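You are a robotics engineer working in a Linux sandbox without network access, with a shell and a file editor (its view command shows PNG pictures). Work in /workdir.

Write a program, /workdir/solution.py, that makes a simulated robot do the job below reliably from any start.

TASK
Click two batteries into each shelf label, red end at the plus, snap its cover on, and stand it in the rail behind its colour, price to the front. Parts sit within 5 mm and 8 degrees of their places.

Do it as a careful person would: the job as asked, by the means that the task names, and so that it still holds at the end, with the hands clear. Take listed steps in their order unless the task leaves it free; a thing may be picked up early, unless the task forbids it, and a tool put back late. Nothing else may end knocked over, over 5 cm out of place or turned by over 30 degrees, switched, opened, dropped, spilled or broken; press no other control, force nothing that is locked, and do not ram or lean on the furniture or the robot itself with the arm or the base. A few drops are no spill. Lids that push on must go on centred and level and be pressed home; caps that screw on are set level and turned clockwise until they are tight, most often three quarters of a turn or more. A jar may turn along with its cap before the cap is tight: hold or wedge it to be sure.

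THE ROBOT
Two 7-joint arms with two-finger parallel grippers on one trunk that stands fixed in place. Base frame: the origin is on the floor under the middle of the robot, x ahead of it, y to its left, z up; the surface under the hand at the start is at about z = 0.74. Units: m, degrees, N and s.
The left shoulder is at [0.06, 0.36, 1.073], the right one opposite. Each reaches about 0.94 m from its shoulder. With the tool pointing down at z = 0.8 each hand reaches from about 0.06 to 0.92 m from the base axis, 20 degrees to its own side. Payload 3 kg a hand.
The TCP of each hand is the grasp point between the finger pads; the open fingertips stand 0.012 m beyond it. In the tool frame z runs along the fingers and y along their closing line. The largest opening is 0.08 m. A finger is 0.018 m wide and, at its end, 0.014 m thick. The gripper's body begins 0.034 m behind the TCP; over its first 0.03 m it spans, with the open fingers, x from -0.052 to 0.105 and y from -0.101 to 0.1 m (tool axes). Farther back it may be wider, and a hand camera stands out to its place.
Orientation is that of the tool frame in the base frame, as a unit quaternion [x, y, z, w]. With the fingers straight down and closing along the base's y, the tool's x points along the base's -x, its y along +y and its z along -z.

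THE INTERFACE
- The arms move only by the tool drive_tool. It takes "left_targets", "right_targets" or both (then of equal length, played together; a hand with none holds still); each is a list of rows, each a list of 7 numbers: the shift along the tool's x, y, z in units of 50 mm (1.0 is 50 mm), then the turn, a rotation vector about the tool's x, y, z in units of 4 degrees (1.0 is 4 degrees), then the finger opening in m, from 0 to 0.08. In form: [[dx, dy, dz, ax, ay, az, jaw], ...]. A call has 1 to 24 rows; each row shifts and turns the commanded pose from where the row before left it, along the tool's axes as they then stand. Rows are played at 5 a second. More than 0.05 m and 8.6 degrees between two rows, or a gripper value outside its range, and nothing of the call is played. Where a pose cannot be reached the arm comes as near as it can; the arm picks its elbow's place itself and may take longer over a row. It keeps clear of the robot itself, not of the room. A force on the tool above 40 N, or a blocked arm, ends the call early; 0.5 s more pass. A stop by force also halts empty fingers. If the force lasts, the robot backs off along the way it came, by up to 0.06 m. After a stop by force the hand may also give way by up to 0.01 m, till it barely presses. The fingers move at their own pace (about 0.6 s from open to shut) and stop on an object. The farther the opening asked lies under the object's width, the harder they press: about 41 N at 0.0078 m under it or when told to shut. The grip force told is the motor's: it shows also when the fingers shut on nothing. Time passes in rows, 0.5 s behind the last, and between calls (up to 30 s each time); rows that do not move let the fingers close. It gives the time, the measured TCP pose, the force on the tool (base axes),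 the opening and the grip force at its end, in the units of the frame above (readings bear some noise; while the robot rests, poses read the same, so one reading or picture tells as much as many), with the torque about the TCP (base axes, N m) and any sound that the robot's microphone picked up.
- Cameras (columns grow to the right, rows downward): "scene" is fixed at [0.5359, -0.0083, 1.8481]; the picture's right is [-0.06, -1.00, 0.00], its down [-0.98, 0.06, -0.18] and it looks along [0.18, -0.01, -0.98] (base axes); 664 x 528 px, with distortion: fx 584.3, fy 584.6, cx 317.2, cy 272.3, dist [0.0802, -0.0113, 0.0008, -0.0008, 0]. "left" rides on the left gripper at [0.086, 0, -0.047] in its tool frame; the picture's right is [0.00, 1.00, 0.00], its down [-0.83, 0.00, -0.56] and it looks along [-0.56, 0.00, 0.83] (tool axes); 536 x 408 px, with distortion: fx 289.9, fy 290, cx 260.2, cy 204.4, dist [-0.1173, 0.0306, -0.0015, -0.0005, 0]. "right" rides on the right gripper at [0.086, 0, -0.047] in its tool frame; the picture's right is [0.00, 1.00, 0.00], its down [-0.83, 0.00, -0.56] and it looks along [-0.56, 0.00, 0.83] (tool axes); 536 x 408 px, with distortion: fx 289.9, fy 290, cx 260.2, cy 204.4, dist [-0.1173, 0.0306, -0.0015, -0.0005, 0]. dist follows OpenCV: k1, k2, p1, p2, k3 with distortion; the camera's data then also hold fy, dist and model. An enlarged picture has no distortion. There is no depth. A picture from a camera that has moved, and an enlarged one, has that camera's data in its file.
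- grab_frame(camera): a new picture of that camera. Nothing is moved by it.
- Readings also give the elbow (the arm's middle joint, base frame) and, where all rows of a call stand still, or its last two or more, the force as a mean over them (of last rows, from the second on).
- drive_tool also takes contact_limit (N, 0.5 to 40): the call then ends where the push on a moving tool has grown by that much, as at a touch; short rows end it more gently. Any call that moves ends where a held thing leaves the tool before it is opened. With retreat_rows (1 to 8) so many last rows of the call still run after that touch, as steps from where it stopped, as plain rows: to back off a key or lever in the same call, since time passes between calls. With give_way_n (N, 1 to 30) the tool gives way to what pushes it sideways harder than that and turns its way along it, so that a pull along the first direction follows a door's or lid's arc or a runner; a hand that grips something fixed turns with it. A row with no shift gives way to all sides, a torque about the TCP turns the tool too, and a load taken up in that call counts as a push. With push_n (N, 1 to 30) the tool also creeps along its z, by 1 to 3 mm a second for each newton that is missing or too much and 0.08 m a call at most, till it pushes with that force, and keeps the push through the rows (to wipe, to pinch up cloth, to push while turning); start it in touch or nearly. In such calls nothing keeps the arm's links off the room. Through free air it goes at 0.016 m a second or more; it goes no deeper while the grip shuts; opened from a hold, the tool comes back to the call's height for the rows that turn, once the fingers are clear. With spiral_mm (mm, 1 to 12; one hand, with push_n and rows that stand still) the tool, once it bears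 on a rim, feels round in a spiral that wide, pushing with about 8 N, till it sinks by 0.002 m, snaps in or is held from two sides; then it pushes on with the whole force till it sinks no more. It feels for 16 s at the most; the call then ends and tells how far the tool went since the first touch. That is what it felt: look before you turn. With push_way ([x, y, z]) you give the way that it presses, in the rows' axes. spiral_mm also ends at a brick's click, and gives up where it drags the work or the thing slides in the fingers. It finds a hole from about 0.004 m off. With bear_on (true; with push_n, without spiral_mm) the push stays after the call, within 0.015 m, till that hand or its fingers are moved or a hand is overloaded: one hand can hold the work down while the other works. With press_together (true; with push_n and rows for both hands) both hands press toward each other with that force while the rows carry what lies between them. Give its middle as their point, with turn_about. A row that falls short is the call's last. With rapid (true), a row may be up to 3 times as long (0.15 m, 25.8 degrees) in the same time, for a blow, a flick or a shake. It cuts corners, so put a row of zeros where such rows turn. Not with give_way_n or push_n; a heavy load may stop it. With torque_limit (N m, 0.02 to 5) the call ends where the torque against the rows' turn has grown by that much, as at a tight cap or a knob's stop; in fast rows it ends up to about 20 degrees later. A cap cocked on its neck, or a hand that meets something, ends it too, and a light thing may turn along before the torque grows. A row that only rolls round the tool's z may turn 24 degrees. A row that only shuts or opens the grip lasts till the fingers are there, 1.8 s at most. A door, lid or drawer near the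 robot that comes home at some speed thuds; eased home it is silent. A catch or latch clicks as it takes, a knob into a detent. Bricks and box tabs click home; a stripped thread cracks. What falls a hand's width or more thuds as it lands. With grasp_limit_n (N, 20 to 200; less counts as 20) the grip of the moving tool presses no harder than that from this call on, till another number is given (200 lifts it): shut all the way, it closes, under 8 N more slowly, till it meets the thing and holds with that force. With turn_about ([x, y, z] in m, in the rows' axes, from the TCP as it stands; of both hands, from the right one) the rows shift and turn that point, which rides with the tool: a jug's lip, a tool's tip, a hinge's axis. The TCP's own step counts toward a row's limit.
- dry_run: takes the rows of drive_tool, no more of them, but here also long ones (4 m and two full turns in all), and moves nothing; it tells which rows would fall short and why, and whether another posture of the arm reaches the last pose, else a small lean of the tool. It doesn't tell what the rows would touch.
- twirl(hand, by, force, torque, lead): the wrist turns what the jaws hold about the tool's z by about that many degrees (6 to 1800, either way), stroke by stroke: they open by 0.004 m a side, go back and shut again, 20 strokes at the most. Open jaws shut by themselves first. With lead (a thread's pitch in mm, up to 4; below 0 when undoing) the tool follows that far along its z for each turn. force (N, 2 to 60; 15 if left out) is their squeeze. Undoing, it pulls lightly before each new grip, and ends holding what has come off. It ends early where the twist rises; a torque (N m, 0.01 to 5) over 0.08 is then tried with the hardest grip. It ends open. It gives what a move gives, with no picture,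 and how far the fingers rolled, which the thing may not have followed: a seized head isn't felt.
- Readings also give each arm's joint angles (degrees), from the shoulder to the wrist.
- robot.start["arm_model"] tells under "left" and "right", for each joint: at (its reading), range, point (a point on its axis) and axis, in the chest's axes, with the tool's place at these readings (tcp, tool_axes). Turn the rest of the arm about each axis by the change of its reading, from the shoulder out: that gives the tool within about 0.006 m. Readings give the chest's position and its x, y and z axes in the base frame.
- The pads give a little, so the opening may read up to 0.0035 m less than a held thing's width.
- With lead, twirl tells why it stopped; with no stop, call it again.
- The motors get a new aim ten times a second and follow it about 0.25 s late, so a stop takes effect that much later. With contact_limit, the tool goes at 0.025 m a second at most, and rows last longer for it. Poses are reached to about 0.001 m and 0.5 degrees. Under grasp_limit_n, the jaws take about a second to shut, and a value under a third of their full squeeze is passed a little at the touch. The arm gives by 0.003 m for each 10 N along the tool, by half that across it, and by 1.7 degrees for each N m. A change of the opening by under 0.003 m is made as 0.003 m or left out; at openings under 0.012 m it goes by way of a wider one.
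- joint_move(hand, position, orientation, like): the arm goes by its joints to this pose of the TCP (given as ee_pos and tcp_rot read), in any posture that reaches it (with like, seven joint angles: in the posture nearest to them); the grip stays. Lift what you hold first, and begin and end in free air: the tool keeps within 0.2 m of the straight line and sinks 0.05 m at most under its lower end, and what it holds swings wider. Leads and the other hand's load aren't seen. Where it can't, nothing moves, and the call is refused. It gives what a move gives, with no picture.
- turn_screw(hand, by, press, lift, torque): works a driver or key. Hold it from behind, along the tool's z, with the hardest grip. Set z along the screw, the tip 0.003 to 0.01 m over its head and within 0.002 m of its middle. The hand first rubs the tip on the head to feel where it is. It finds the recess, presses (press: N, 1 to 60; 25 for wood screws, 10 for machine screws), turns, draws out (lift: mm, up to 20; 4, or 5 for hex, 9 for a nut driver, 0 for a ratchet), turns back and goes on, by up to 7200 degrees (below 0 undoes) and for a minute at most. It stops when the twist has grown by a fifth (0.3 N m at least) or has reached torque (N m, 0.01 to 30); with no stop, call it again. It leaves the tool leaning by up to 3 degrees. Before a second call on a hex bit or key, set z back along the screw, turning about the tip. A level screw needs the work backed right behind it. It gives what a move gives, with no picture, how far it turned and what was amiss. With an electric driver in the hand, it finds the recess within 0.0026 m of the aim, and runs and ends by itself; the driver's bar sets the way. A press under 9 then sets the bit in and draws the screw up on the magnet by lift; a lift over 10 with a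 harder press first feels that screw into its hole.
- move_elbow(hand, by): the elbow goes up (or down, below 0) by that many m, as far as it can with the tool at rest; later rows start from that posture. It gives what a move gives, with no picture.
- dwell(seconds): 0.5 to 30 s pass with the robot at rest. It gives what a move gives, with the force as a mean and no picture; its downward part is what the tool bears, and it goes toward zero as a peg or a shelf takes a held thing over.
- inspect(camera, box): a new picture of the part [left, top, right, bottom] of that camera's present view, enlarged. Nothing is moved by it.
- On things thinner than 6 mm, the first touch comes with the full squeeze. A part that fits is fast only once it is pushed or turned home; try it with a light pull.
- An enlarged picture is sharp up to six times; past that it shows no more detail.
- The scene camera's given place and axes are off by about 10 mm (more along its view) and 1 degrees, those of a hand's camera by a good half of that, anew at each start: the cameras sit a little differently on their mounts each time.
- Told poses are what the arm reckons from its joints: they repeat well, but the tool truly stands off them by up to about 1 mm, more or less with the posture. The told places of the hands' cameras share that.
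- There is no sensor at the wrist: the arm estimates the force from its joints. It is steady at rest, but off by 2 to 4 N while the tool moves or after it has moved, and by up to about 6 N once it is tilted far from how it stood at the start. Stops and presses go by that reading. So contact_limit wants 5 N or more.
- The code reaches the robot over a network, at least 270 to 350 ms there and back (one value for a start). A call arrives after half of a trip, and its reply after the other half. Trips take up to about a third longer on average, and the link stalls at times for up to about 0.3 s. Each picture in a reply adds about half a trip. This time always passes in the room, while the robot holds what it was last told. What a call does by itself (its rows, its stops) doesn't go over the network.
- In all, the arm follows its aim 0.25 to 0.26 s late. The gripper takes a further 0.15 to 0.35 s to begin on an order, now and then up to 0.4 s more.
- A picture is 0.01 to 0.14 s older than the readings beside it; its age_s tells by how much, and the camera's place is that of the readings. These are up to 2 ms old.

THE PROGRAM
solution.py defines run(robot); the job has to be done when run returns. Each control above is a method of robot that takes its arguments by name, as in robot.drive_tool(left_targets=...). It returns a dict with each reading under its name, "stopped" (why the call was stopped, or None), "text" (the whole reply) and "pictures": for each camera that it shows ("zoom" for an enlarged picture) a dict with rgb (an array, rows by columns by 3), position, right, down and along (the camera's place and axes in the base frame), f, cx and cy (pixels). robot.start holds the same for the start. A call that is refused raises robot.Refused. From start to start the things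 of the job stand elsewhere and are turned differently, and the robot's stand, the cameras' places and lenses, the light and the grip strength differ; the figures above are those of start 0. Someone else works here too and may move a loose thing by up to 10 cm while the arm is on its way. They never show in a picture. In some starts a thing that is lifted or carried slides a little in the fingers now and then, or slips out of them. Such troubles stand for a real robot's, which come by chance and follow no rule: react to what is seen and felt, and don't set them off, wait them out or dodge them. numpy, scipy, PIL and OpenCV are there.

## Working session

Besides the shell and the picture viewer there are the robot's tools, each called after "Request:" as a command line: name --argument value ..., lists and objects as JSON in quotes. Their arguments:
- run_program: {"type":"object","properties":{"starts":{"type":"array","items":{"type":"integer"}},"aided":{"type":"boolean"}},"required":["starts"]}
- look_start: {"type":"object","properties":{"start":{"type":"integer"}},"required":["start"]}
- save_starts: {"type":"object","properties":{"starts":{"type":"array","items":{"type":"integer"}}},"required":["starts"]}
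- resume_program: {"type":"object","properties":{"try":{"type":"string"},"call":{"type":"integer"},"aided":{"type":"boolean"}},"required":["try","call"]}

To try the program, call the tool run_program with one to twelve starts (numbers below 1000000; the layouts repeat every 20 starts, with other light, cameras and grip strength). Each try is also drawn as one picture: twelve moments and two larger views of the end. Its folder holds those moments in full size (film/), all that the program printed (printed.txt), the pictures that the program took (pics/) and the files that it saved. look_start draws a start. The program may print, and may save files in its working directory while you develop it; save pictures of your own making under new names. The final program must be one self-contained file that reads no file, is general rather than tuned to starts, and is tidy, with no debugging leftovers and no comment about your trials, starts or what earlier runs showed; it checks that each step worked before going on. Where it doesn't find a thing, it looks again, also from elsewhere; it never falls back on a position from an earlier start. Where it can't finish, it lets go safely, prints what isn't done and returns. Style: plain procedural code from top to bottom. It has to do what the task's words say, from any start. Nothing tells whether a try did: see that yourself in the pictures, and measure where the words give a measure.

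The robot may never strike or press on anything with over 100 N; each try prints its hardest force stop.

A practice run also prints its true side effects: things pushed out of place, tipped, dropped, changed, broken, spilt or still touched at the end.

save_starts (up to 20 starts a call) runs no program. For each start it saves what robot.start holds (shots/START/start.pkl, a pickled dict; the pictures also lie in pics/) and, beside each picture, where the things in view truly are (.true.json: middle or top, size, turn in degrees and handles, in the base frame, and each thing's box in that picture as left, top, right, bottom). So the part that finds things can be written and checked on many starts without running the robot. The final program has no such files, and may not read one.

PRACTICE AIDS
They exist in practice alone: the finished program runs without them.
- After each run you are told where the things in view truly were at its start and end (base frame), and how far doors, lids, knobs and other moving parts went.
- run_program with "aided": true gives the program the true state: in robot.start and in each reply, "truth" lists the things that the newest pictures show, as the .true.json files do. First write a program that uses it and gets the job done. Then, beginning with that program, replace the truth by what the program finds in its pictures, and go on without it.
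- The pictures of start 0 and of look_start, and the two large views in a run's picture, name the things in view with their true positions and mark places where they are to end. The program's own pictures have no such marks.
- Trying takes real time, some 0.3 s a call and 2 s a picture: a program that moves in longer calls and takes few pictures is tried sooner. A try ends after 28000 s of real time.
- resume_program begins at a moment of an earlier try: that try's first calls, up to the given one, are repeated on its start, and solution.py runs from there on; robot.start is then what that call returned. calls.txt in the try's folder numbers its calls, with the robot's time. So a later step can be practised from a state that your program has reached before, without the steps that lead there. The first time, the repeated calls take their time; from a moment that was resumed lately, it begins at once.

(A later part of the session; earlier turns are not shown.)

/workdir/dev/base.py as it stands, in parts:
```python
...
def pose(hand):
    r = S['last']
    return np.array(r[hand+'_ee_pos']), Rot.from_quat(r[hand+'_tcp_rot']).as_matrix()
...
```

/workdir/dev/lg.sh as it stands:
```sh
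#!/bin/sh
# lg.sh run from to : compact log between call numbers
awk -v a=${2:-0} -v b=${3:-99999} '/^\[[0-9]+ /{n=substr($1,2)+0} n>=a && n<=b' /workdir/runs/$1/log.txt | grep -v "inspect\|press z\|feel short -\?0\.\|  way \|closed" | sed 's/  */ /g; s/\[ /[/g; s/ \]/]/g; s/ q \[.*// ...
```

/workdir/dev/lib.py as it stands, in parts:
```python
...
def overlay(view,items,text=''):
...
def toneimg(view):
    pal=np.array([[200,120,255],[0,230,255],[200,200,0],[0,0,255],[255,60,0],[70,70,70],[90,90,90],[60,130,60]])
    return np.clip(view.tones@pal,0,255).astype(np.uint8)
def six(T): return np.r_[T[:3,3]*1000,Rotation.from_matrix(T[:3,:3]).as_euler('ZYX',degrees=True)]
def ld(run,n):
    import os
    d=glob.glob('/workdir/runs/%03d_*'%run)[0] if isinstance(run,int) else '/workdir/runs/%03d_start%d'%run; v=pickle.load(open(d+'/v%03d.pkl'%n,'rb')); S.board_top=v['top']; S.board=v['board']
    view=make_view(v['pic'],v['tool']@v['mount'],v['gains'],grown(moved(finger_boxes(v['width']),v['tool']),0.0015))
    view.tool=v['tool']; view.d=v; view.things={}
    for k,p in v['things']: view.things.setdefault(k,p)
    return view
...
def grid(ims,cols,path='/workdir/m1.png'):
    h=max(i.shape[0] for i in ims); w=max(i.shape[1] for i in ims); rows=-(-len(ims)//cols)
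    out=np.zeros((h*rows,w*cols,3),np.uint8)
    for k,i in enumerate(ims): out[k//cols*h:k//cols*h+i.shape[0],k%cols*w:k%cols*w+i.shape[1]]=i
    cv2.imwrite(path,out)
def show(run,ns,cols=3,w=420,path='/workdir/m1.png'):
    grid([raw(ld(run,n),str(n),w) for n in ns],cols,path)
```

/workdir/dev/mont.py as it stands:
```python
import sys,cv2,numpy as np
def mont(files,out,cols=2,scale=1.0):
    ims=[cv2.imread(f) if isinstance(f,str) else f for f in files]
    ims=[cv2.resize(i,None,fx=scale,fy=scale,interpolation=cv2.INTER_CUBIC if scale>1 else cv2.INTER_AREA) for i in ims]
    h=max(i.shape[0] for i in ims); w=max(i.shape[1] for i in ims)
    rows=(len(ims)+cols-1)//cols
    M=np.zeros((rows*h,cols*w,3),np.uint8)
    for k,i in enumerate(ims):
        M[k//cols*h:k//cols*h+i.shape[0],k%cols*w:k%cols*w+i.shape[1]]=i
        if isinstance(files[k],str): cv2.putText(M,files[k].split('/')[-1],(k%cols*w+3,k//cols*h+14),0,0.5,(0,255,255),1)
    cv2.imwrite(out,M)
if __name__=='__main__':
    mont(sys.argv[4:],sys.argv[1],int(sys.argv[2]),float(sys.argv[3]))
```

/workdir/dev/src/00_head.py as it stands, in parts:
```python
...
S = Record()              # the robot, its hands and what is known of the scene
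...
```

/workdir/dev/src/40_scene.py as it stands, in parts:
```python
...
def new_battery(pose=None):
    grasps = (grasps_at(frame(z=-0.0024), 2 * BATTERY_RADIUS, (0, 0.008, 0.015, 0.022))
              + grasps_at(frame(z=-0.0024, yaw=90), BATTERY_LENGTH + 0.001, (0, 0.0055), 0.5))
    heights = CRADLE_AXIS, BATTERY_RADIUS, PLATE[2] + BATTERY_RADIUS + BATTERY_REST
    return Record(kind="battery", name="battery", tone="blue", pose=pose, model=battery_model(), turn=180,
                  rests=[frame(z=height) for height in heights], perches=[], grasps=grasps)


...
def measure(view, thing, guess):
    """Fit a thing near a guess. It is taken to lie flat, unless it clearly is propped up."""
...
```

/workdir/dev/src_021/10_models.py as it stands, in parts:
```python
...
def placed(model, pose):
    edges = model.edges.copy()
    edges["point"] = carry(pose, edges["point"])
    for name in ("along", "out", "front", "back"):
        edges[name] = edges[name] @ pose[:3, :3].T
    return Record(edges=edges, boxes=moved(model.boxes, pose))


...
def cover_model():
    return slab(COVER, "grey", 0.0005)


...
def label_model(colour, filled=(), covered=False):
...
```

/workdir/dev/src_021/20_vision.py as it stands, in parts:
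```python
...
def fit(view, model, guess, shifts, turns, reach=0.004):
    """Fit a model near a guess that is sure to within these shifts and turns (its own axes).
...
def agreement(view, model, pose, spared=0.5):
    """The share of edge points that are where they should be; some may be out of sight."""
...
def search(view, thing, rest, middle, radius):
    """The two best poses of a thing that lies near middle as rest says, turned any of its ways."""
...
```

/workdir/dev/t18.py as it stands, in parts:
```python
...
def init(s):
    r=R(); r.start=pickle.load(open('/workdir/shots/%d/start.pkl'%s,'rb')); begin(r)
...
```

View /workdir/runs/028_start26/film.png

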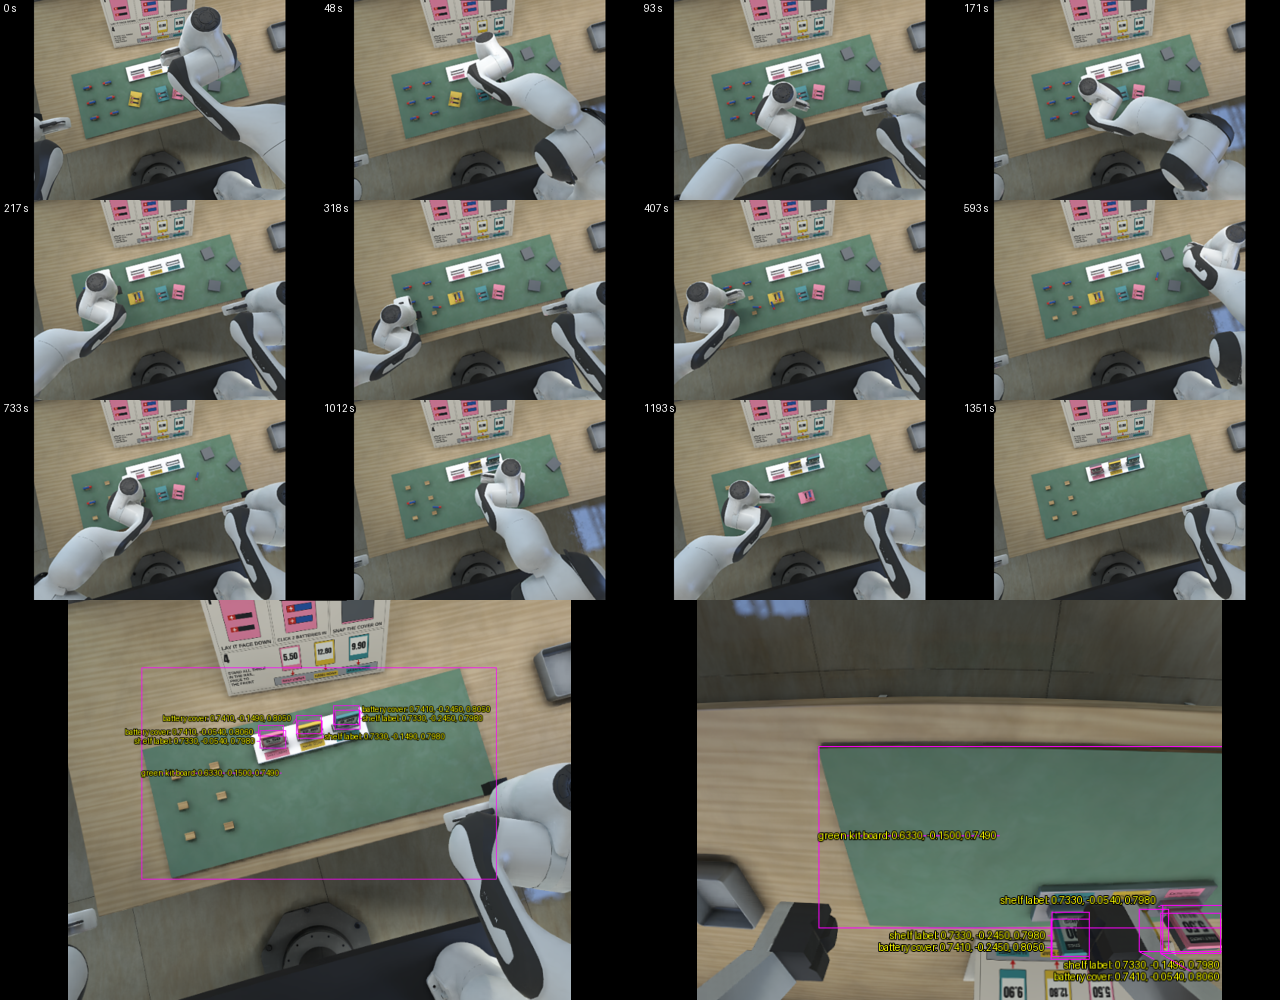

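```bash
cd /workdir; sed -n 1,200p dev/lib.py | head -60; awk '/^\[(21[89]|22[0-9]|50[0-9]|51[0-4]) /' runs/028_start26/log.txt | grep -v inspect | cut -c1-220
```

```text
import glob,sys,pickle,time
sys.path.insert(0,'/workdir/dev')
from mont import mont
for _f in sorted(glob.glob('/workdir/dev/src/*.py')): exec(compile(open(_f).read(),_f,'exec'))
np.set_printoptions(precision=2,suppress=True,linewidth=170)
def overlay(view,items,text=''):
    im=np.clip(255*(np.clip(view.rgb,0,255)/255)**0.8,0,255).astype(np.uint8)[:,:,::-1].copy()
    for model,pose in items:
        m=match_edges(view,model,pose,0.001)
        if m is None: continue
        ok=m.found&(np.abs(misfit(view,m,pose))<2.5)
        for p,o in zip(project(view,carry(pose,m.points)),ok):
            cv2.circle(im,(int(p[0]*16),int(p[1]*16)),20,(0,255,0) if o else (0,0,255),-1,cv2.LINE_AA,4)
    cv2.putText(im,text,(4,16),0,0.55,(0,255,255),1,cv2.LINE_AA)
    return im
def toneimg(view):
    pal=np.array([[200,120,255],[0,230,255],[200,200,0],[0,0,255],[255,60,0],[70,70,70],[90,90,90],[60,130,60]])
    return np.clip(view.tones@pal,0,255).astype(np.uint8)
def six(T): return np.r_[T[:3,3]*1000,Rotation.from_matrix(T[:3,:3]).as_euler('ZYX',degrees=True)]
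def ld(run,n):
    import os
    d=glob.glob('/workdir/runs/%03d_*'%run)[0] if isinstance(run,int) else '/workdir/runs/%03d_start%d'%run; v=pickle.load(open(d+'/v%03d.pkl'%n,'rb')); S.board_top=v['top']; S.board=v['board']
    view=make_view(v['pic'],v['tool']@v['mount'],v['gains'],grown(moved(finger_boxes(v['width']),v['tool']),0.0015))
    view.tool=v['tool']; view.d=v; view.things={}
    for k,p in v['things']: view.things.setdefault(k,p)
    return view
def crop(im,view,pts,pad=25,size=420):
    p=project(view,np.asarray(pts)); c=(p.min(0)+p.max(0))/2; r=(p.max(0)-p.min(0)).max()/2+pad
    M=np.array([[size/2/r,0,size/2-c[0]*size/2/r],[0,size/2/r,size/2-c[1]*size/2/r]])
    return cv2.warpAffine(im,M,(size,size),flags=cv2.INTER_CUBIC),M
def zoomed(view,items,text='',size=420):
    im=np.clip(255*(np.clip(view.d['pic']['rgb'],0,255)/255)**0.8,0,255).astype(np.uint8)[:,:,::-1].copy()
    im,M=crop(im,view,np.vstack([carry(p,m.edges['point']) for m,p in items]),12,size)
    for model,pose in items:
        m=match_edges(view,model,pose,0.001)
        if m is None: continue
        ok=m.found&(np.abs(misfit(view,m,pose))<2.5)
        for p,o in zip(project(view,carry(pose,m.points))@M[:,:2].T+M[:,2],ok):
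            cv2.circle(im,(int(p[0]*16),int(p[1]*16)),18,(0,255,0) if o else (0,0,255),-1,cv2.LINE_AA,4)
    cv2.putText(im,text,(4,16),0,0.55,(0,255,255),1,cv2.LINE_AA)
    return im

def raw(view,text='',w=536):
    im=np.clip(255*(np.clip(view.d['pic']['rgb'],0,255)/255)**0.8,0,255).astype(np.uint8)[:,:,::-1].copy()
    k=min(w/im.shape[1],w*408/536/im.shape[0]); im=cv2.resize(im,None,fx=k,fy=k,interpolation=cv2.INTER_AREA)
    out=np.zeros((int(w*408/536)+1,w+1,3),np.uint8); out[:im.shape[0],:im.shape[1]]=im
    cv2.putText(out,text,(4,16),0,0.55,(0,255,255),1,cv2.LINE_AA); return out
def grid(ims,cols,path='/workdir/m1.png'):
    h=max(i.shape[0] for i in ims); w=max(i.shape[1] for i in ims); rows=-(-len(ims)//cols)
    out=np.zeros((h*rows,w*cols,3),np.uint8)
    for k,i in enumerate(ims): out[k//cols*h:k//cols*h+i.shape[0],k%cols*w:k%cols*w+i.shape[1]]=i
    cv2.imwrite(path,out)
def show(run,ns,cols=3,w=420,path='/workdir/m1.png'):
    grid([raw(ld(run,n),str(n),w) for n in ns],cols,path)
[218 532s] look 71 right q [ 27.  31.   5. 109.  -4.  40.   3.]
[218 532s]   sight yellow label [599.3 -14.5 747.7  90.1  -0.   -0. ] err [0.3 0.5 0.2] trueyaw 180.0 tilt 0 [0.9, 0.94]
[218 532s] == add_battery yellow label
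[221 541s] look 72 left q [ -1.  31.  18. 116. -17.  35. -62.]
[221 541s]   sight battery [633.  207.2 760.9  89.9  -0.   -0. ] err [ 0.  -2.8 -0.1] trueyaw 90.0 tilt 11 [0.94, 0.94]
[225 548s]   feel short -0.8 off [ 0.6 -0.5  0.8  0.2 -0.2 -0. ] F 0.9
[227 552s] !! SETBACK the fingers did not close on the battery [0.94, 0.94]
[227 552s] == recover 
[229 557s] == survey 
[500 1074s] look 126 left q [ -3.  26.  17. 120. -13.  36.  28.]
[500 1074s]   sight battery [632.1 208.2 760.9  90.   -0.    0. ] err [-0.9 -1.8 -0.1] trueyaw 90.0 tilt 11 [1.0, 1.0]
[503 1080s] look 127 right q [-24.  26.  43. 130. -32.  35.   2.]
[503 1080s]   sight pink label [ 564.5 -168.3  747.7   90.3   -0.    -0. ] err [-0.5  0.7  0.2] trueyaw -180.0 tilt 0 [0.96, 0.98]
[503 1080s] == add_battery pink label
[506 1088s] look 128 left q [  8.  30.  21. 119. -19.  34. -61.]
[506 1088s]   sight battery [ 578.6   95.3  760.9 -104.9    0.     0. ] err [0.6 5.3 7.9] trueyaw -104.0 tilt 61 [0.63, 0.97, 0.67, 0.56, 0.63]
[510 1095s]   feel short -0.0 off [ 0.2  0.3  0.   0.3 -0.2 -0. ] F -1.0
[512 1098s] !! SETBACK the fingers did not close on the battery [0.56, 0.63, 0.97, 0.67, 0.56, 0.63]
[512 1098s] == recover 
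[514 1104s] == survey 
```

```bash
cd /workdir; sed -n '221,229p;506,513p' runs/028_start26/calls.txt | cut -c1-330; cat dev/t18.py; cd dev; python3 - <<'E'
exec(open('lib.py').read())
show((28,26),[72,128,125],3,420)
E
```

```text
221 541.6 s inspect
222 543.5 s drive_tool
223 545.4 s drive_tool
224 546.9 s drive_tool
225 548.1 s drive_tool
226 549.6 s drive_tool
227 551.6 s drive_tool
228 553.2 s drive_tool
229 556.9 s drive_tool
506 1088.8 s inspect
507 1090.9 s drive_tool
508 1092.5 s drive_tool
509 1094.0 s drive_tool
510 1095.0 s drive_tool
511 1097.1 s drive_tool
512 1098.5 s drive_tool
513 1100.2 s drive_tool
exec(open('lib.py').read())
class R: pass
def init(s):
    r=R(); r.start=pickle.load(open('/workdir/shots/%d/start.pkl'%s,'rb')); begin(r)
def offline(run,ns,ref,state={},cal=True):
    init(run[1]%20); views=[]
    for n in ns:
        v=ld(run,n); v.hand=getattr(S,v.d['hand']); v.hand.mount=v.d['mount']; views.append(v)
    if cal:
        for n in range(ref,ref+30):
            v=ld(run,n); getattr(S,v.d['hand']).mount=v.d['mount']
    else: S.board_top=0.748
    for v in views: v.camera=v.tool@v.hand.mount
    for l in S.labels:
        if l.tone in state: equip(l,*state[l.tone][:2]); l.done=state[l.tone][2]
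    t=time.time(); find_board(views); read_scene(views)
    print(run,ns,'cal' if cal else 'raw','%.1fs'%(time.time()-t),S.orders[0] if len(S.orders)==1 else 'open','batt',len(S.batteries),'labels',[l.pose is not None for l in S.labels],'covers',[six(c.pose)[:4].round().tolist() for c in S.covers],'rail',six(S.labels[1].tag.pose)[:4])
if __name__=='__main__':
    for run in ((18,8),(18,10),(12,0),(12,13)):
        offline(run,(1,2,3,4),25)
    D=([0,1],True,True)
    for n in (65,69,73): offline((18,8),range(n,n+4),40,dict(yellow=D,teal=D,pink=([0,1],False,False)))
    import re
    for run in ((18,8),(18,10)):
        L=open('/workdir/runs/%03d_start%d/log.txt'%run).read()
        for m in re.finditer(r'== stand_in_rail (\w+) label\n(?:.*\n)*?.*look (\d+)',L):
            init(run[1]); v=ld(run,int(m.group(2))); l=S.labels[COLOURS.index(m.group(1))]; equip(l,[0,1],True); l.pose=v.tool@v.d['hold']; S.orders=[('teal','yellow','pink')]
            f=surest; sh=[]
            try: read_rail([past(v,bulk(l))]); r=Record(model=joined([placed(x.tag.model,x.tag.pose) for x in S.labels])); print(run,m.group(1),six(S.labels[1].tag.pose),agreement(past(v,bulk(l)),r.model,frame()))
            except Setback as e: print(run,m.group(1),e)
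```

View /workdir/m1.png

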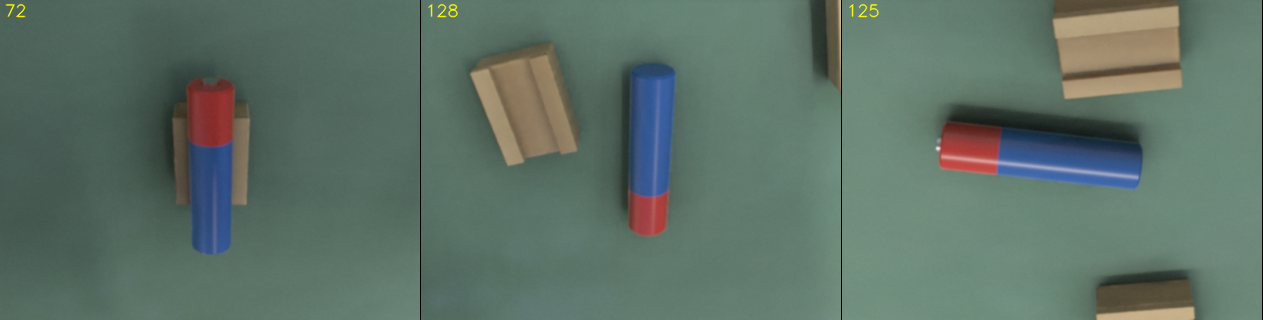

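```bash
cd /workdir; cat > solution.py <<'E'
def run(robot):
    s = robot.start
    print(s['text'][:900])
    r = robot.dwell(seconds=1.0)
    print(r['left_gripper_width'], r['left_grip_force'])
E
cd dev; cat > t28.py <<'E'
exec(open('t18.py').read().split("if __name__")[0])
init(6)
v=ld((28,26),128)
for l in S.labels: l.pose=None
b=new_battery([p for k,p in v.d['things'] if k=='battery' and abs(p[1,3]-0.09)<0.02][0]); print(six(b.pose))
print(*[ (six(p),s) for p,s in [fit(v,b.model,b.pose,(0.01,0.01,0.006),(0,6,8))]])
for rest in b.rests:
    for p in search(v,b,rest,b.pose[:3,3],0.03):
        f=fit(v,b.model,p,(0.01,0.01,0.006),(0,6,8)); m=measure(v,b,p)
        print(rest[2,3],six(p),six(f[0]),f[1],six(m[0]),m[1])
E
python3 t28.py
```

```text
[ 571.9    91.38  760.92 -103.51   -0.     -0.  ]
(array([ 571.9 ,   91.38,  760.92, -103.51,   -0.  ,   -0.  ]), 0.0)
0.0132 [ 579.4    94.38  760.92 -102.      0.      0.  ] [ 577.62   90.    753.61 -103.95    2.16   -0.04] 0.96875 [ 578.65   95.33  760.92 -104.88    0.      0.  ] 0.81375
0.0132 [582.4  107.88 760.92  78.     0.     0.  ] [580.55 101.81 754.2   76.17  -3.38   0.05] 0.5625 [581.42 106.45 760.92  75.49  -0.    -0.  ] 0.6296296296296297
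0.00525 [ 577.9    89.88  752.97 -102.      0.      0.  ] [ 577.59   89.83  753.23 -103.98    1.65   -0.03] 0.96875 [ 577.59   89.75  752.97 -104.02    0.      0.  ] 0.96875
0.00525 [580.9  101.88 752.97  78.     0.     0.  ] [580.46 101.21 752.83  76.16  -2.11   0.03] 0.5625 [580.54 101.61 752.97  76.11  -0.     0.  ] 0.5625
0.01905 [ 579.4    98.88  766.77 -102.      0.      0.  ] [ 577.64   90.16  753.94 -103.95    2.58   -0.04] 0.96875 [ 578.97   99.56  766.77 -104.03    0.     -0.  ] 0.81375
0.01905 [583.9  112.38 766.77  72.     0.     0.  ] [580.67 102.51 755.51  76.1   -3.87  -0.14] 0.5625 [581.59 110.06 766.77  76.    -0.     0.  ] 0.4725
```

Request:
resume_program --try "028_start26" --call 226

```text
start 26: the program ran to its end; ended at 552 s after 1 calls; force stops 0; side effects: el board is still touched; picture: runs/029_start26/film.png
truly, at the start (base frame, m): shelf label middle [0.573, -0.234, 0.755], turned 67.0 degrees; shelf label middle [0.594, -0.009, 0.755], turned 65.0 degrees; shelf label middle [0.586, -0.15, 0.755], turned 90.0 degrees; battery middle [0.713, 0.21, 0.761], turned -90.0 degrees; battery middle [0.713, 0.11, 0.761], turned 90.0 degrees; battery cover middle [0.73, -0.434, 0.755], turned 8.0 degrees; battery middle [0.633, 0.21, 0.761], turned 90.0 degrees; battery middle [0.633, 0.11, 0.761], turned -90.0 degrees; battery cover middle [0.639, -0.547, 0.755], turned -61.0 degrees; battery middle [0.553, 0.21, 0.761], turned -90.0 degrees; battery middle [0.553, 0.11, 0.761], turned 90.0 degrees; battery cover middle [0.557, -0.42, 0.755], turned -114.0 degrees; label rail middle [0.728, -0.15, 0.761], turned -90.0 degrees; green kit board middle [0.633, -0.15, 0.749], turned -90.0 degrees; shelf label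 leaflet middle [0.965, -0.187, 0.873], turned -95.0 degrees
truly, at the end (base frame, m): shelf label middle [0.573, -0.234, 0.755], turned 67.0 degrees; shelf label middle [0.6, -0.015, 0.755], turned 180.0 degrees; shelf label middle [0.586, -0.15, 0.755], turned 90.0 degrees; battery middle [0.713, 0.21, 0.761], turned -90.0 degrees; battery middle [0.713, 0.11, 0.761], turned 90.0 degrees; battery cover middle [0.73, -0.434, 0.755], turned 8.0 degrees; battery middle [0.633, 0.21, 0.761], turned 90.0 degrees; battery middle [0.578, 0.09, 0.753], turned -104.0 degrees; battery cover middle [0.639, -0.547, 0.755], turned -61.0 degrees; battery middle [0.627, -0.349, 0.753], turned 150.0 degrees; battery middle [0.599, -0.033, 0.761], turned 179.0 degrees; battery cover middle [0.557, -0.42, 0.755], turned -114.0 degrees; green kit board middle [0.633, -0.15, 0.749], turned -90.0 degrees; label rail middle [0.728, -0.15, 0.761], turned -90.0 degrees
time: 549.6
left_ee_pos: [0.6322, 0.2073, 0.7693]
left_tcp_rot: [0.708, 0.706, -0.002, 0.001]
left_wrist_force: [-2.5, 0.3, 0.8]
left_mean force: [-1.56, 0.31, 0.89]
left_ft_torque: [-0.04, 0.18, 0.21]
left_gripper_width: 0.0178
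left_grip_force: 18.1
left_joint angles: [-1.4, 37.8, 15.3, 115.5, -19.0, 29.2, -62.6]
left_elbow: [0.3171, 0.3439, 1.2739]
right_ee_pos: [0.4217, -0.4309, 0.9859]
right_tcp_rot: [-0.003, 1.0, 0.0, 0.001]
right_wrist_force: [-2.0, -1.6, -2.9]
right_mean force: [-1.99, -1.67, -2.86]
right_ft_torque: [0.09, -0.12, 0.02]
right_gripper_width: 0.0798
right_grip_force: 0.0
right_joint angles: [2.9, -25.3, -14.7, 157.5, -8.4, 47.3, -5.1]
right_elbow: [-0.0021, -0.384, 1.3931]
left joints allow a turn about the tool's z of: [170.0, -230.0]
chest position: [-0.0002, -0.0, 1.073]
chest axes: [[1.0, 0.0, 0.0001], [0.0, 1.0, 0.0], [-0.0001, 0.0, 1.0]]
0.0178 18.1
```

```bash
cd /workdir; dev/lg.sh 028_start27 | grep -v "look [0-9]" | grep -E "SETBACK|== [^sr]|== stand|== slide|heard|feel|stands" | head -90; echo; grep -h "  seat" runs/028_*/log.txt | sed 's/  */ /g' | awk '{$1="";$2="";print}' | sort -k9 | head -50 | cut -c1-70 | paste - - 
```

```text
[38 95s] == lay_out yellow label
[48 145s] !! SETBACK the yellow label has slipped out of the right hand [0.99, 0.99]
[59 166s] == look_closer 
[85 224s] == lay_out yellow label
[101 248s] == add_battery yellow label
[122 285s] * drive_tool ['left_targets'] None ['heard: snap']
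[125 288s] == add_battery yellow label
[145 323s] * drive_tool ['left_targets'] None ['heard: snap']
[148 326s] == add_cover yellow label
[159 350s] !! SETBACK the cover has slipped out of the right hand [0.97, 0.94]
[170 369s] == look_closer 
[192 427s] == lay_out cover
[220 477s] == look_closer 
[242 533s] == add_cover yellow label
[264 570s] * drive_tool ['right_targets'] None ['heard: snap']
[267 573s] == take_by_the_head yellow label
[288 618s] == stand_in_rail yellow label
[297 634s] == check_standing yellow label
[299 636s] stands [673.8 -150.2 797.8 -0. 90. 0.] err [-1.7 -1.2 -0.2] trueyaw 90.0 tilt 93 rel [-0. 0.7 2.2 0. 3.9 -0.] [0.88]
[299 636s] == lay_out teal label
[315 661s] == add_battery teal label
[326 682s] !! SETBACK the battery has slipped out of the left hand [0.94, 0.94]
[337 702s] == look_closer 
[355 746s] == add_battery teal label
[376 784s] * drive_tool ['left_targets'] None ['heard: snap']
[379 787s] == add_battery teal label
[400 822s] * drive_tool ['left_targets'] None ['heard: snap']
[403 825s] == add_cover teal label
[426 866s] * drive_tool ['right_targets'] None ['heard: snap']
[429 869s] == take_by_the_head teal label
[450 914s] == stand_in_rail teal label
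[459 930s] == check_standing teal label
[461 932s] stands [673.9 -244.9 797.8 0.2 90. 0.] err [-1.6 0.1 -0.2] trueyaw 90.0 tilt 93 rel [-0.1 -0.5 2.3 0.1 3.9 -0.] [0.82]
[461 932s] == lay_out pink label
[470 946s] !! SETBACK the pink label has slipped out of the right hand [0.99, 0.99]
[481 965s] == look_closer 
[491 992s] == lay_out pink label
[505 1014s] feel short 1.7 off [-0.3 -0.3 -1.7 -0.2 0.1 -0.2] F 8.8
[507 1017s] == add_battery pink label
[529 1057s] * drive_tool ['left_targets'] None ['heard: snap']
[532 1060s] == add_battery pink label
[552 1096s] * drive_tool ['left_targets'] None ['heard: snap']
[555 1099s] == add_cover pink label
[571 1130s] feel short 4.0 off [0.5 0.4 -4. -0.1 0.2 0.2] F 0.6
[571 1130s] !! SETBACK the cover cannot be set down [0.36, 0.21, 0.83, 0.81, 0.36, 0.21]
[575 1139s] feel short 4.8 off [0.1 -0.1 -4.8 -0.1 0.2 -0.2] F -1.4
[587 1159s] == look_closer 
[591 1177s] == add_cover pink label
[611 1212s] * drive_tool ['right_targets'] None ['heard: snap']
[614 1215s] == take_by_the_head pink label
[635 1261s] == stand_in_rail pink label
[644 1277s] == check_standing pink label
[646 1278s] stands [674. -55.2 797.8 -0.3 90. 0.] err [-1.5 -1.2 -0.2] trueyaw 90.0 tilt 93 rel [-0.6 0.5 1.9 0. 3.9 0.1] [0.81]
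[646 1278s] == check_standing pink label
[648 1280s] stands [674.1 -54.9 797.8 0.3 90. 0.] err [-1.4 -0.9 -0.2] trueyaw 90.0 tilt 93 rel [-0.3 0.5 2.1 0.1 3.9 -0.1] [0.82]
[648 1280s] == check_standing yellow label
[650 1283s] stands [671.2 -150.1 797.8 0.4 90. 0.] err [-4.3 -1.1 -0.2] trueyaw 90.0 tilt 93 rel [-0.3 0.7 2. 0.1 3.8 -0.] [0.9]
[650 1283s] == check_standing teal label
[652 1285s] stands [672. -245.1 797.8 0.4 90. 0.] err [-3.5 -0.1 -0.2] trueyaw 90.0 tilt 93 rel [-0.1 -0.5 2.3 -0. 3.9 0.1] [0.83]

  seat [-0. 0. -0.1 -0.1 -0.5 0.1] [1.0]	  seat [-0.1 -0.4 -0.2 -0.1 -0.2 -0.3] [1.0]
  seat [-0.1 0.3 0.5 -0. -0.1 -0.1] [0.98]	  seat [-0.2 0.5 -0.4 -0.1 0.3 0. ] [0.84]
  seat [-0.5 0.5 -0.4 0.1 0.6 -0. ] [0.86]	  seat [-0.7 0.4 -0.3 -0.4 0.1 -0. ] [0.86]
  seat [-0.2 -0.3 0. -0.4 -0.5 -0. ] [0.87]	  seat [-0.3 -0.2 0.1 0.6 -0.9 -0. ] [0.89]
  seat [-0.3 0.1 -0.1 0.2 -0.9 -0. ] [0.89]	  seat [-0.5 -0. -0.2 -0.2 -0.2 0. ] [0.89]
  seat [-0.6 0.1 -0.1 0.1 -0.3 -0. ] [0.89]	  seat [-0.8 -0.3 -0.3 0.6 -0.9 -0. ] [0.91]
  seat [-0.2 -0.8 0. -0.2 0.7 -0. ] [0.92]	  seat [-0.2 0.2 0.2 -1.7 1.1 -0. ] [0.92]
  seat [-0.4 -0.1 -0.1 0.4 0.2 0. ] [0.92]	  seat [-0.2 -0.3 0.1 0.8 0.3 -0. ] [0.94]
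  seat [-0.1 -0.4 -0.3 -0.1 0.1 0. ] [0.95]	  seat [-0.2 -0.5 -0.3 -0.2 0.4 0. ] [0.95]
  seat [ 0.3 -0. -0.5 0.1 -0.5 0.4] [0.96]	  seat [ 0.1 -0.1 0.1 -0.7 -0.3 0.1] [0.97]
  seat [-0.5 -0.2 -0.1 0.4 -0.2 -0. ] [0.97]	  seat [-0.6 -0.4 0.6 -0.5 0. -0. ] [0.97]
  seat [0.7 0.8 0.1 0.5 0.4 0. ] [0.97]	  seat [-0.4 0.2 -0.2 0.2 0.3 0. ] [0.98]
  seat [-0.2 -0.1 -0.1 0.3 -0.7 0. ] [0.9]	  seat [-0.8 -0.2 0.3 0. 1.4 -0. ] [0.9]
  seat [ 1. 0.3 -0.8 0.8 0.3 -0.1] [1.0]	  seat [ 1.1 0.4 -0.6 -0.9 -0.6 0. ] [0.89]
  seat [ 0.5 0.1 0.2 0.1 -0.2 0. ] [0.92]	  seat [ 1.2 -0.4 -0.4 0.5 -0.6 0. ] [0.94]
  seat [ 0.1 0.1 -0.4 -0.3 -0. 0. ] [0.95]	  seat [ 0.7 0.4 0.6 -0.2 0. -0. ] [0.99]
  seat [ 0.8 -0.3 -0.1 -0.4 0.3 0. ] [0.99]	  seat [ 0.2 -0.4 0.2 0.2 -1.3 -0. ] [0.9]
  seat [ 0.2 0.2 -0.8 0.1 0. -0. ] [1.0]	  seat [ 0.3 -0.7 -0.3 0.2 0.6 0. ] [1.0]
```

```bash
cd /workdir; awk '/^\[(55[5-9]|56[0-9]|57[0-9]|58[0-9]|59[0-1]|49[1-9]|50[0-7]) /' runs/028_start27/log.txt | grep -v inspect | sed 's/  */ /g' | cut -c1-250
```

```text
[491 992s] look 122 right q [ 20. 12. -5. 142. 2. 26. 18.]
[491 992s] sight pink label [ 530. -238.2 747.8 25.6 -0. 0. ] err [ 0. -0.2 0.3] trueyaw 116.0 tilt 0 [0.98, 0.98]
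[491 992s] == lay_out pink label
[493 995s] look 123 right q [ 14. 21. 1. 135. -1. 24. -10.]
[493 995s] sight pink label [ 530.2 -238. 747.8 25.7 0. -0. ] err [0.2 0. 0.3] trueyaw 116.0 tilt 0 [0.99, 0.99]
[497 1001s] feel short 0.4 off [ 0.1 0.5 -0.4 0.1 0.6 -0.1] F -1.7
[498 1003s] closed right pink label 0.0581
[499 1004s] way right margin 1.00 grasp [ 3. 0. 14.3 180. 0. 180. ] seat [ 515. -210. 747.8 90. 0. 0. ]
[501 1008s] look 124 right q [ 8. 23. 13. 138. -14. 20. -57.]
[501 1008s] load pink label change [ 0.2 -0.2 0.1 -0.1 -0.3 0.1] [ 515.5 -175.6 778.7 89.7 -0.5 -0.1] err [ 0.5 -0.6 0.2] trueyaw -180.0 tilt 1 [1.0] w 0.0581
[505 1014s] feel short 1.7 off [-0.3 -0.3 -1.7 -0.2 0.1 -0.2] F 8.8
[507 1017s] == add_battery pink label
[555 1099s] look 132 left q [ 16. 59. 50. 84. -49. 59. -106.]
[555 1099s] sight pink label [ 514.4 -209.3 747.8 87.3 -0. 0. ] err [ 0.4 -0.3 0.3] trueyaw 177.0 tilt 0 [0.89, 0.89]
[555 1099s] == add_cover pink label
[558 1108s] * joint_move [] None []
[560 1110s] look 133 right q [-14. 39. 8. 102. -9. 40. -23.]
[560 1110s] sight cover [ 688.8 -443.8 747.8 -68.6 0. -0. ] err [-0.2 0.2 -0.2] trueyaw 21.0 tilt 0 [1.0, 1.0]
[564 1116s] feel short 0.3 off [ 0.1 1. -0.3 0.4 -0.4 -0. ] F -1.9
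[565 1118s] closed right cover 0.0535
[566 1120s] way right margin 1.00 grasp [ -0. -0. 15.2 -90. 0. 180. ] seat [ 514.1 -217.3 757.3 -92.7 0. -0. ]
[568 1124s] look 134 right q [ 10. 23. 6. 135. -6. 22. 23.]
[568 1124s] load cover change [ 1. -0.2 -2.6 -0.1 -5.9 0. ] [ 549.8 -219.3 789.1 -92.4 -0.1 6.1] err [-1. -0.3 3. ] trueyaw -2.0 tilt 0 [0.58, 0.32, 0.28, 0.57] w 0.0535
[568 1124s] sight pink label [ 513.9 -209.6 747.8 87.2 -0. 0. ] err [-0.1 -0.6 0.3] trueyaw 177.0 tilt 0 [0.21, 0.83, 0.81, 0.36, 0.21]
[571 1130s] * drive_tool ['right_targets'] stopped in row 3 (right hand): the force on the tool changed by as much as was asked; the commanded pose now lies on the row's line, as far along as the tool got ["stopped in row 3 (right hand): the force on
[571 1130s] feel short 4.0 off [ 0.5 0.4 -4. -0.1 0.2 0.2] F 0.6
[571 1130s] !! SETBACK the cover cannot be set down [0.36, 0.21, 0.83, 0.81, 0.36, 0.21]
[571 1130s] == recover 
[575 1139s] * drive_tool ['right_targets'] stopped in row 3 (right hand): the force on the tool changed by as much as was asked; the commanded pose now lies on the row's line, as far along as the tool got ["stopped in row 3 (right hand): the force on
[575 1139s] feel short 4.8 off [ 0.1 -0.1 -4.8 -0.1 0.2 -0.2] F -1.4
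[578 1145s] == survey 
[580 1148s] look 135 left q [-25. -12. 54. 147. 14. 41. 3.]
[582 1150s] look 136 left q [ -2. 25. 54. 117. -26. 51. 52.]
[585 1156s] look 137 right q [-10. -16. 20. 156. 8. 40. 18.]
[587 1159s] look 138 right q [-25. -8. -1. 149. 0. 40. -11.]
[587 1159s] scene board [[415.0, 750.0], [-575.0, 275.0]] 
[587 1159s] == look_closer 
[589 1174s] look 139 right q [-16. 30. 9. 112. -7. 38. -15.]
[589 1174s] sight cover [ 689.2 -443.7 747.8 -68.1 0. -0. ] err [ 0.2 -0.7 -0.2] trueyaw 22.0 tilt 0 [0.48, 0.98, 0.82, 0.68, 0.48]
[591 1177s] look 140 right q [ -4. 12. 21. 144. -10. 26. -13.]
[591 1177s] sight pink label [ 513.3 -209.2 747.8 87.7 0. -0. ] err [ 0.3 -0.2 0.3] trueyaw 177.0 tilt 0 [0.43, 0.8, 0.78, 0.35, 0.25]
[591 1177s] == add_cover pink label
```

```bash
cd /workdir/dev; cat > t29.py <<'E'
exec(open('t18.py').read().split("if __name__")[0])
init(7)
v=ld((28,27),134)
m=placed(cover_model(),v.d['hold'])
a=overlay(v,[(m,v.tool)],'nominal %.2f'%agreement(v,m,v.tool))
v2=ld((28,27),139); c=v2.things['cover']
v3=ld((28,27),140)
ims=[a,toneimg(v),overlay(v3,[(label_model('pink',[0,1]),v3.things['pink label'])]),toneimg(v3)]
grid([cv2.resize(i,None,fx=520/i.shape[1],fy=520/i.shape[1]) for i in ims],2)
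E
python3 t29.py
```

```text
(no output)
```

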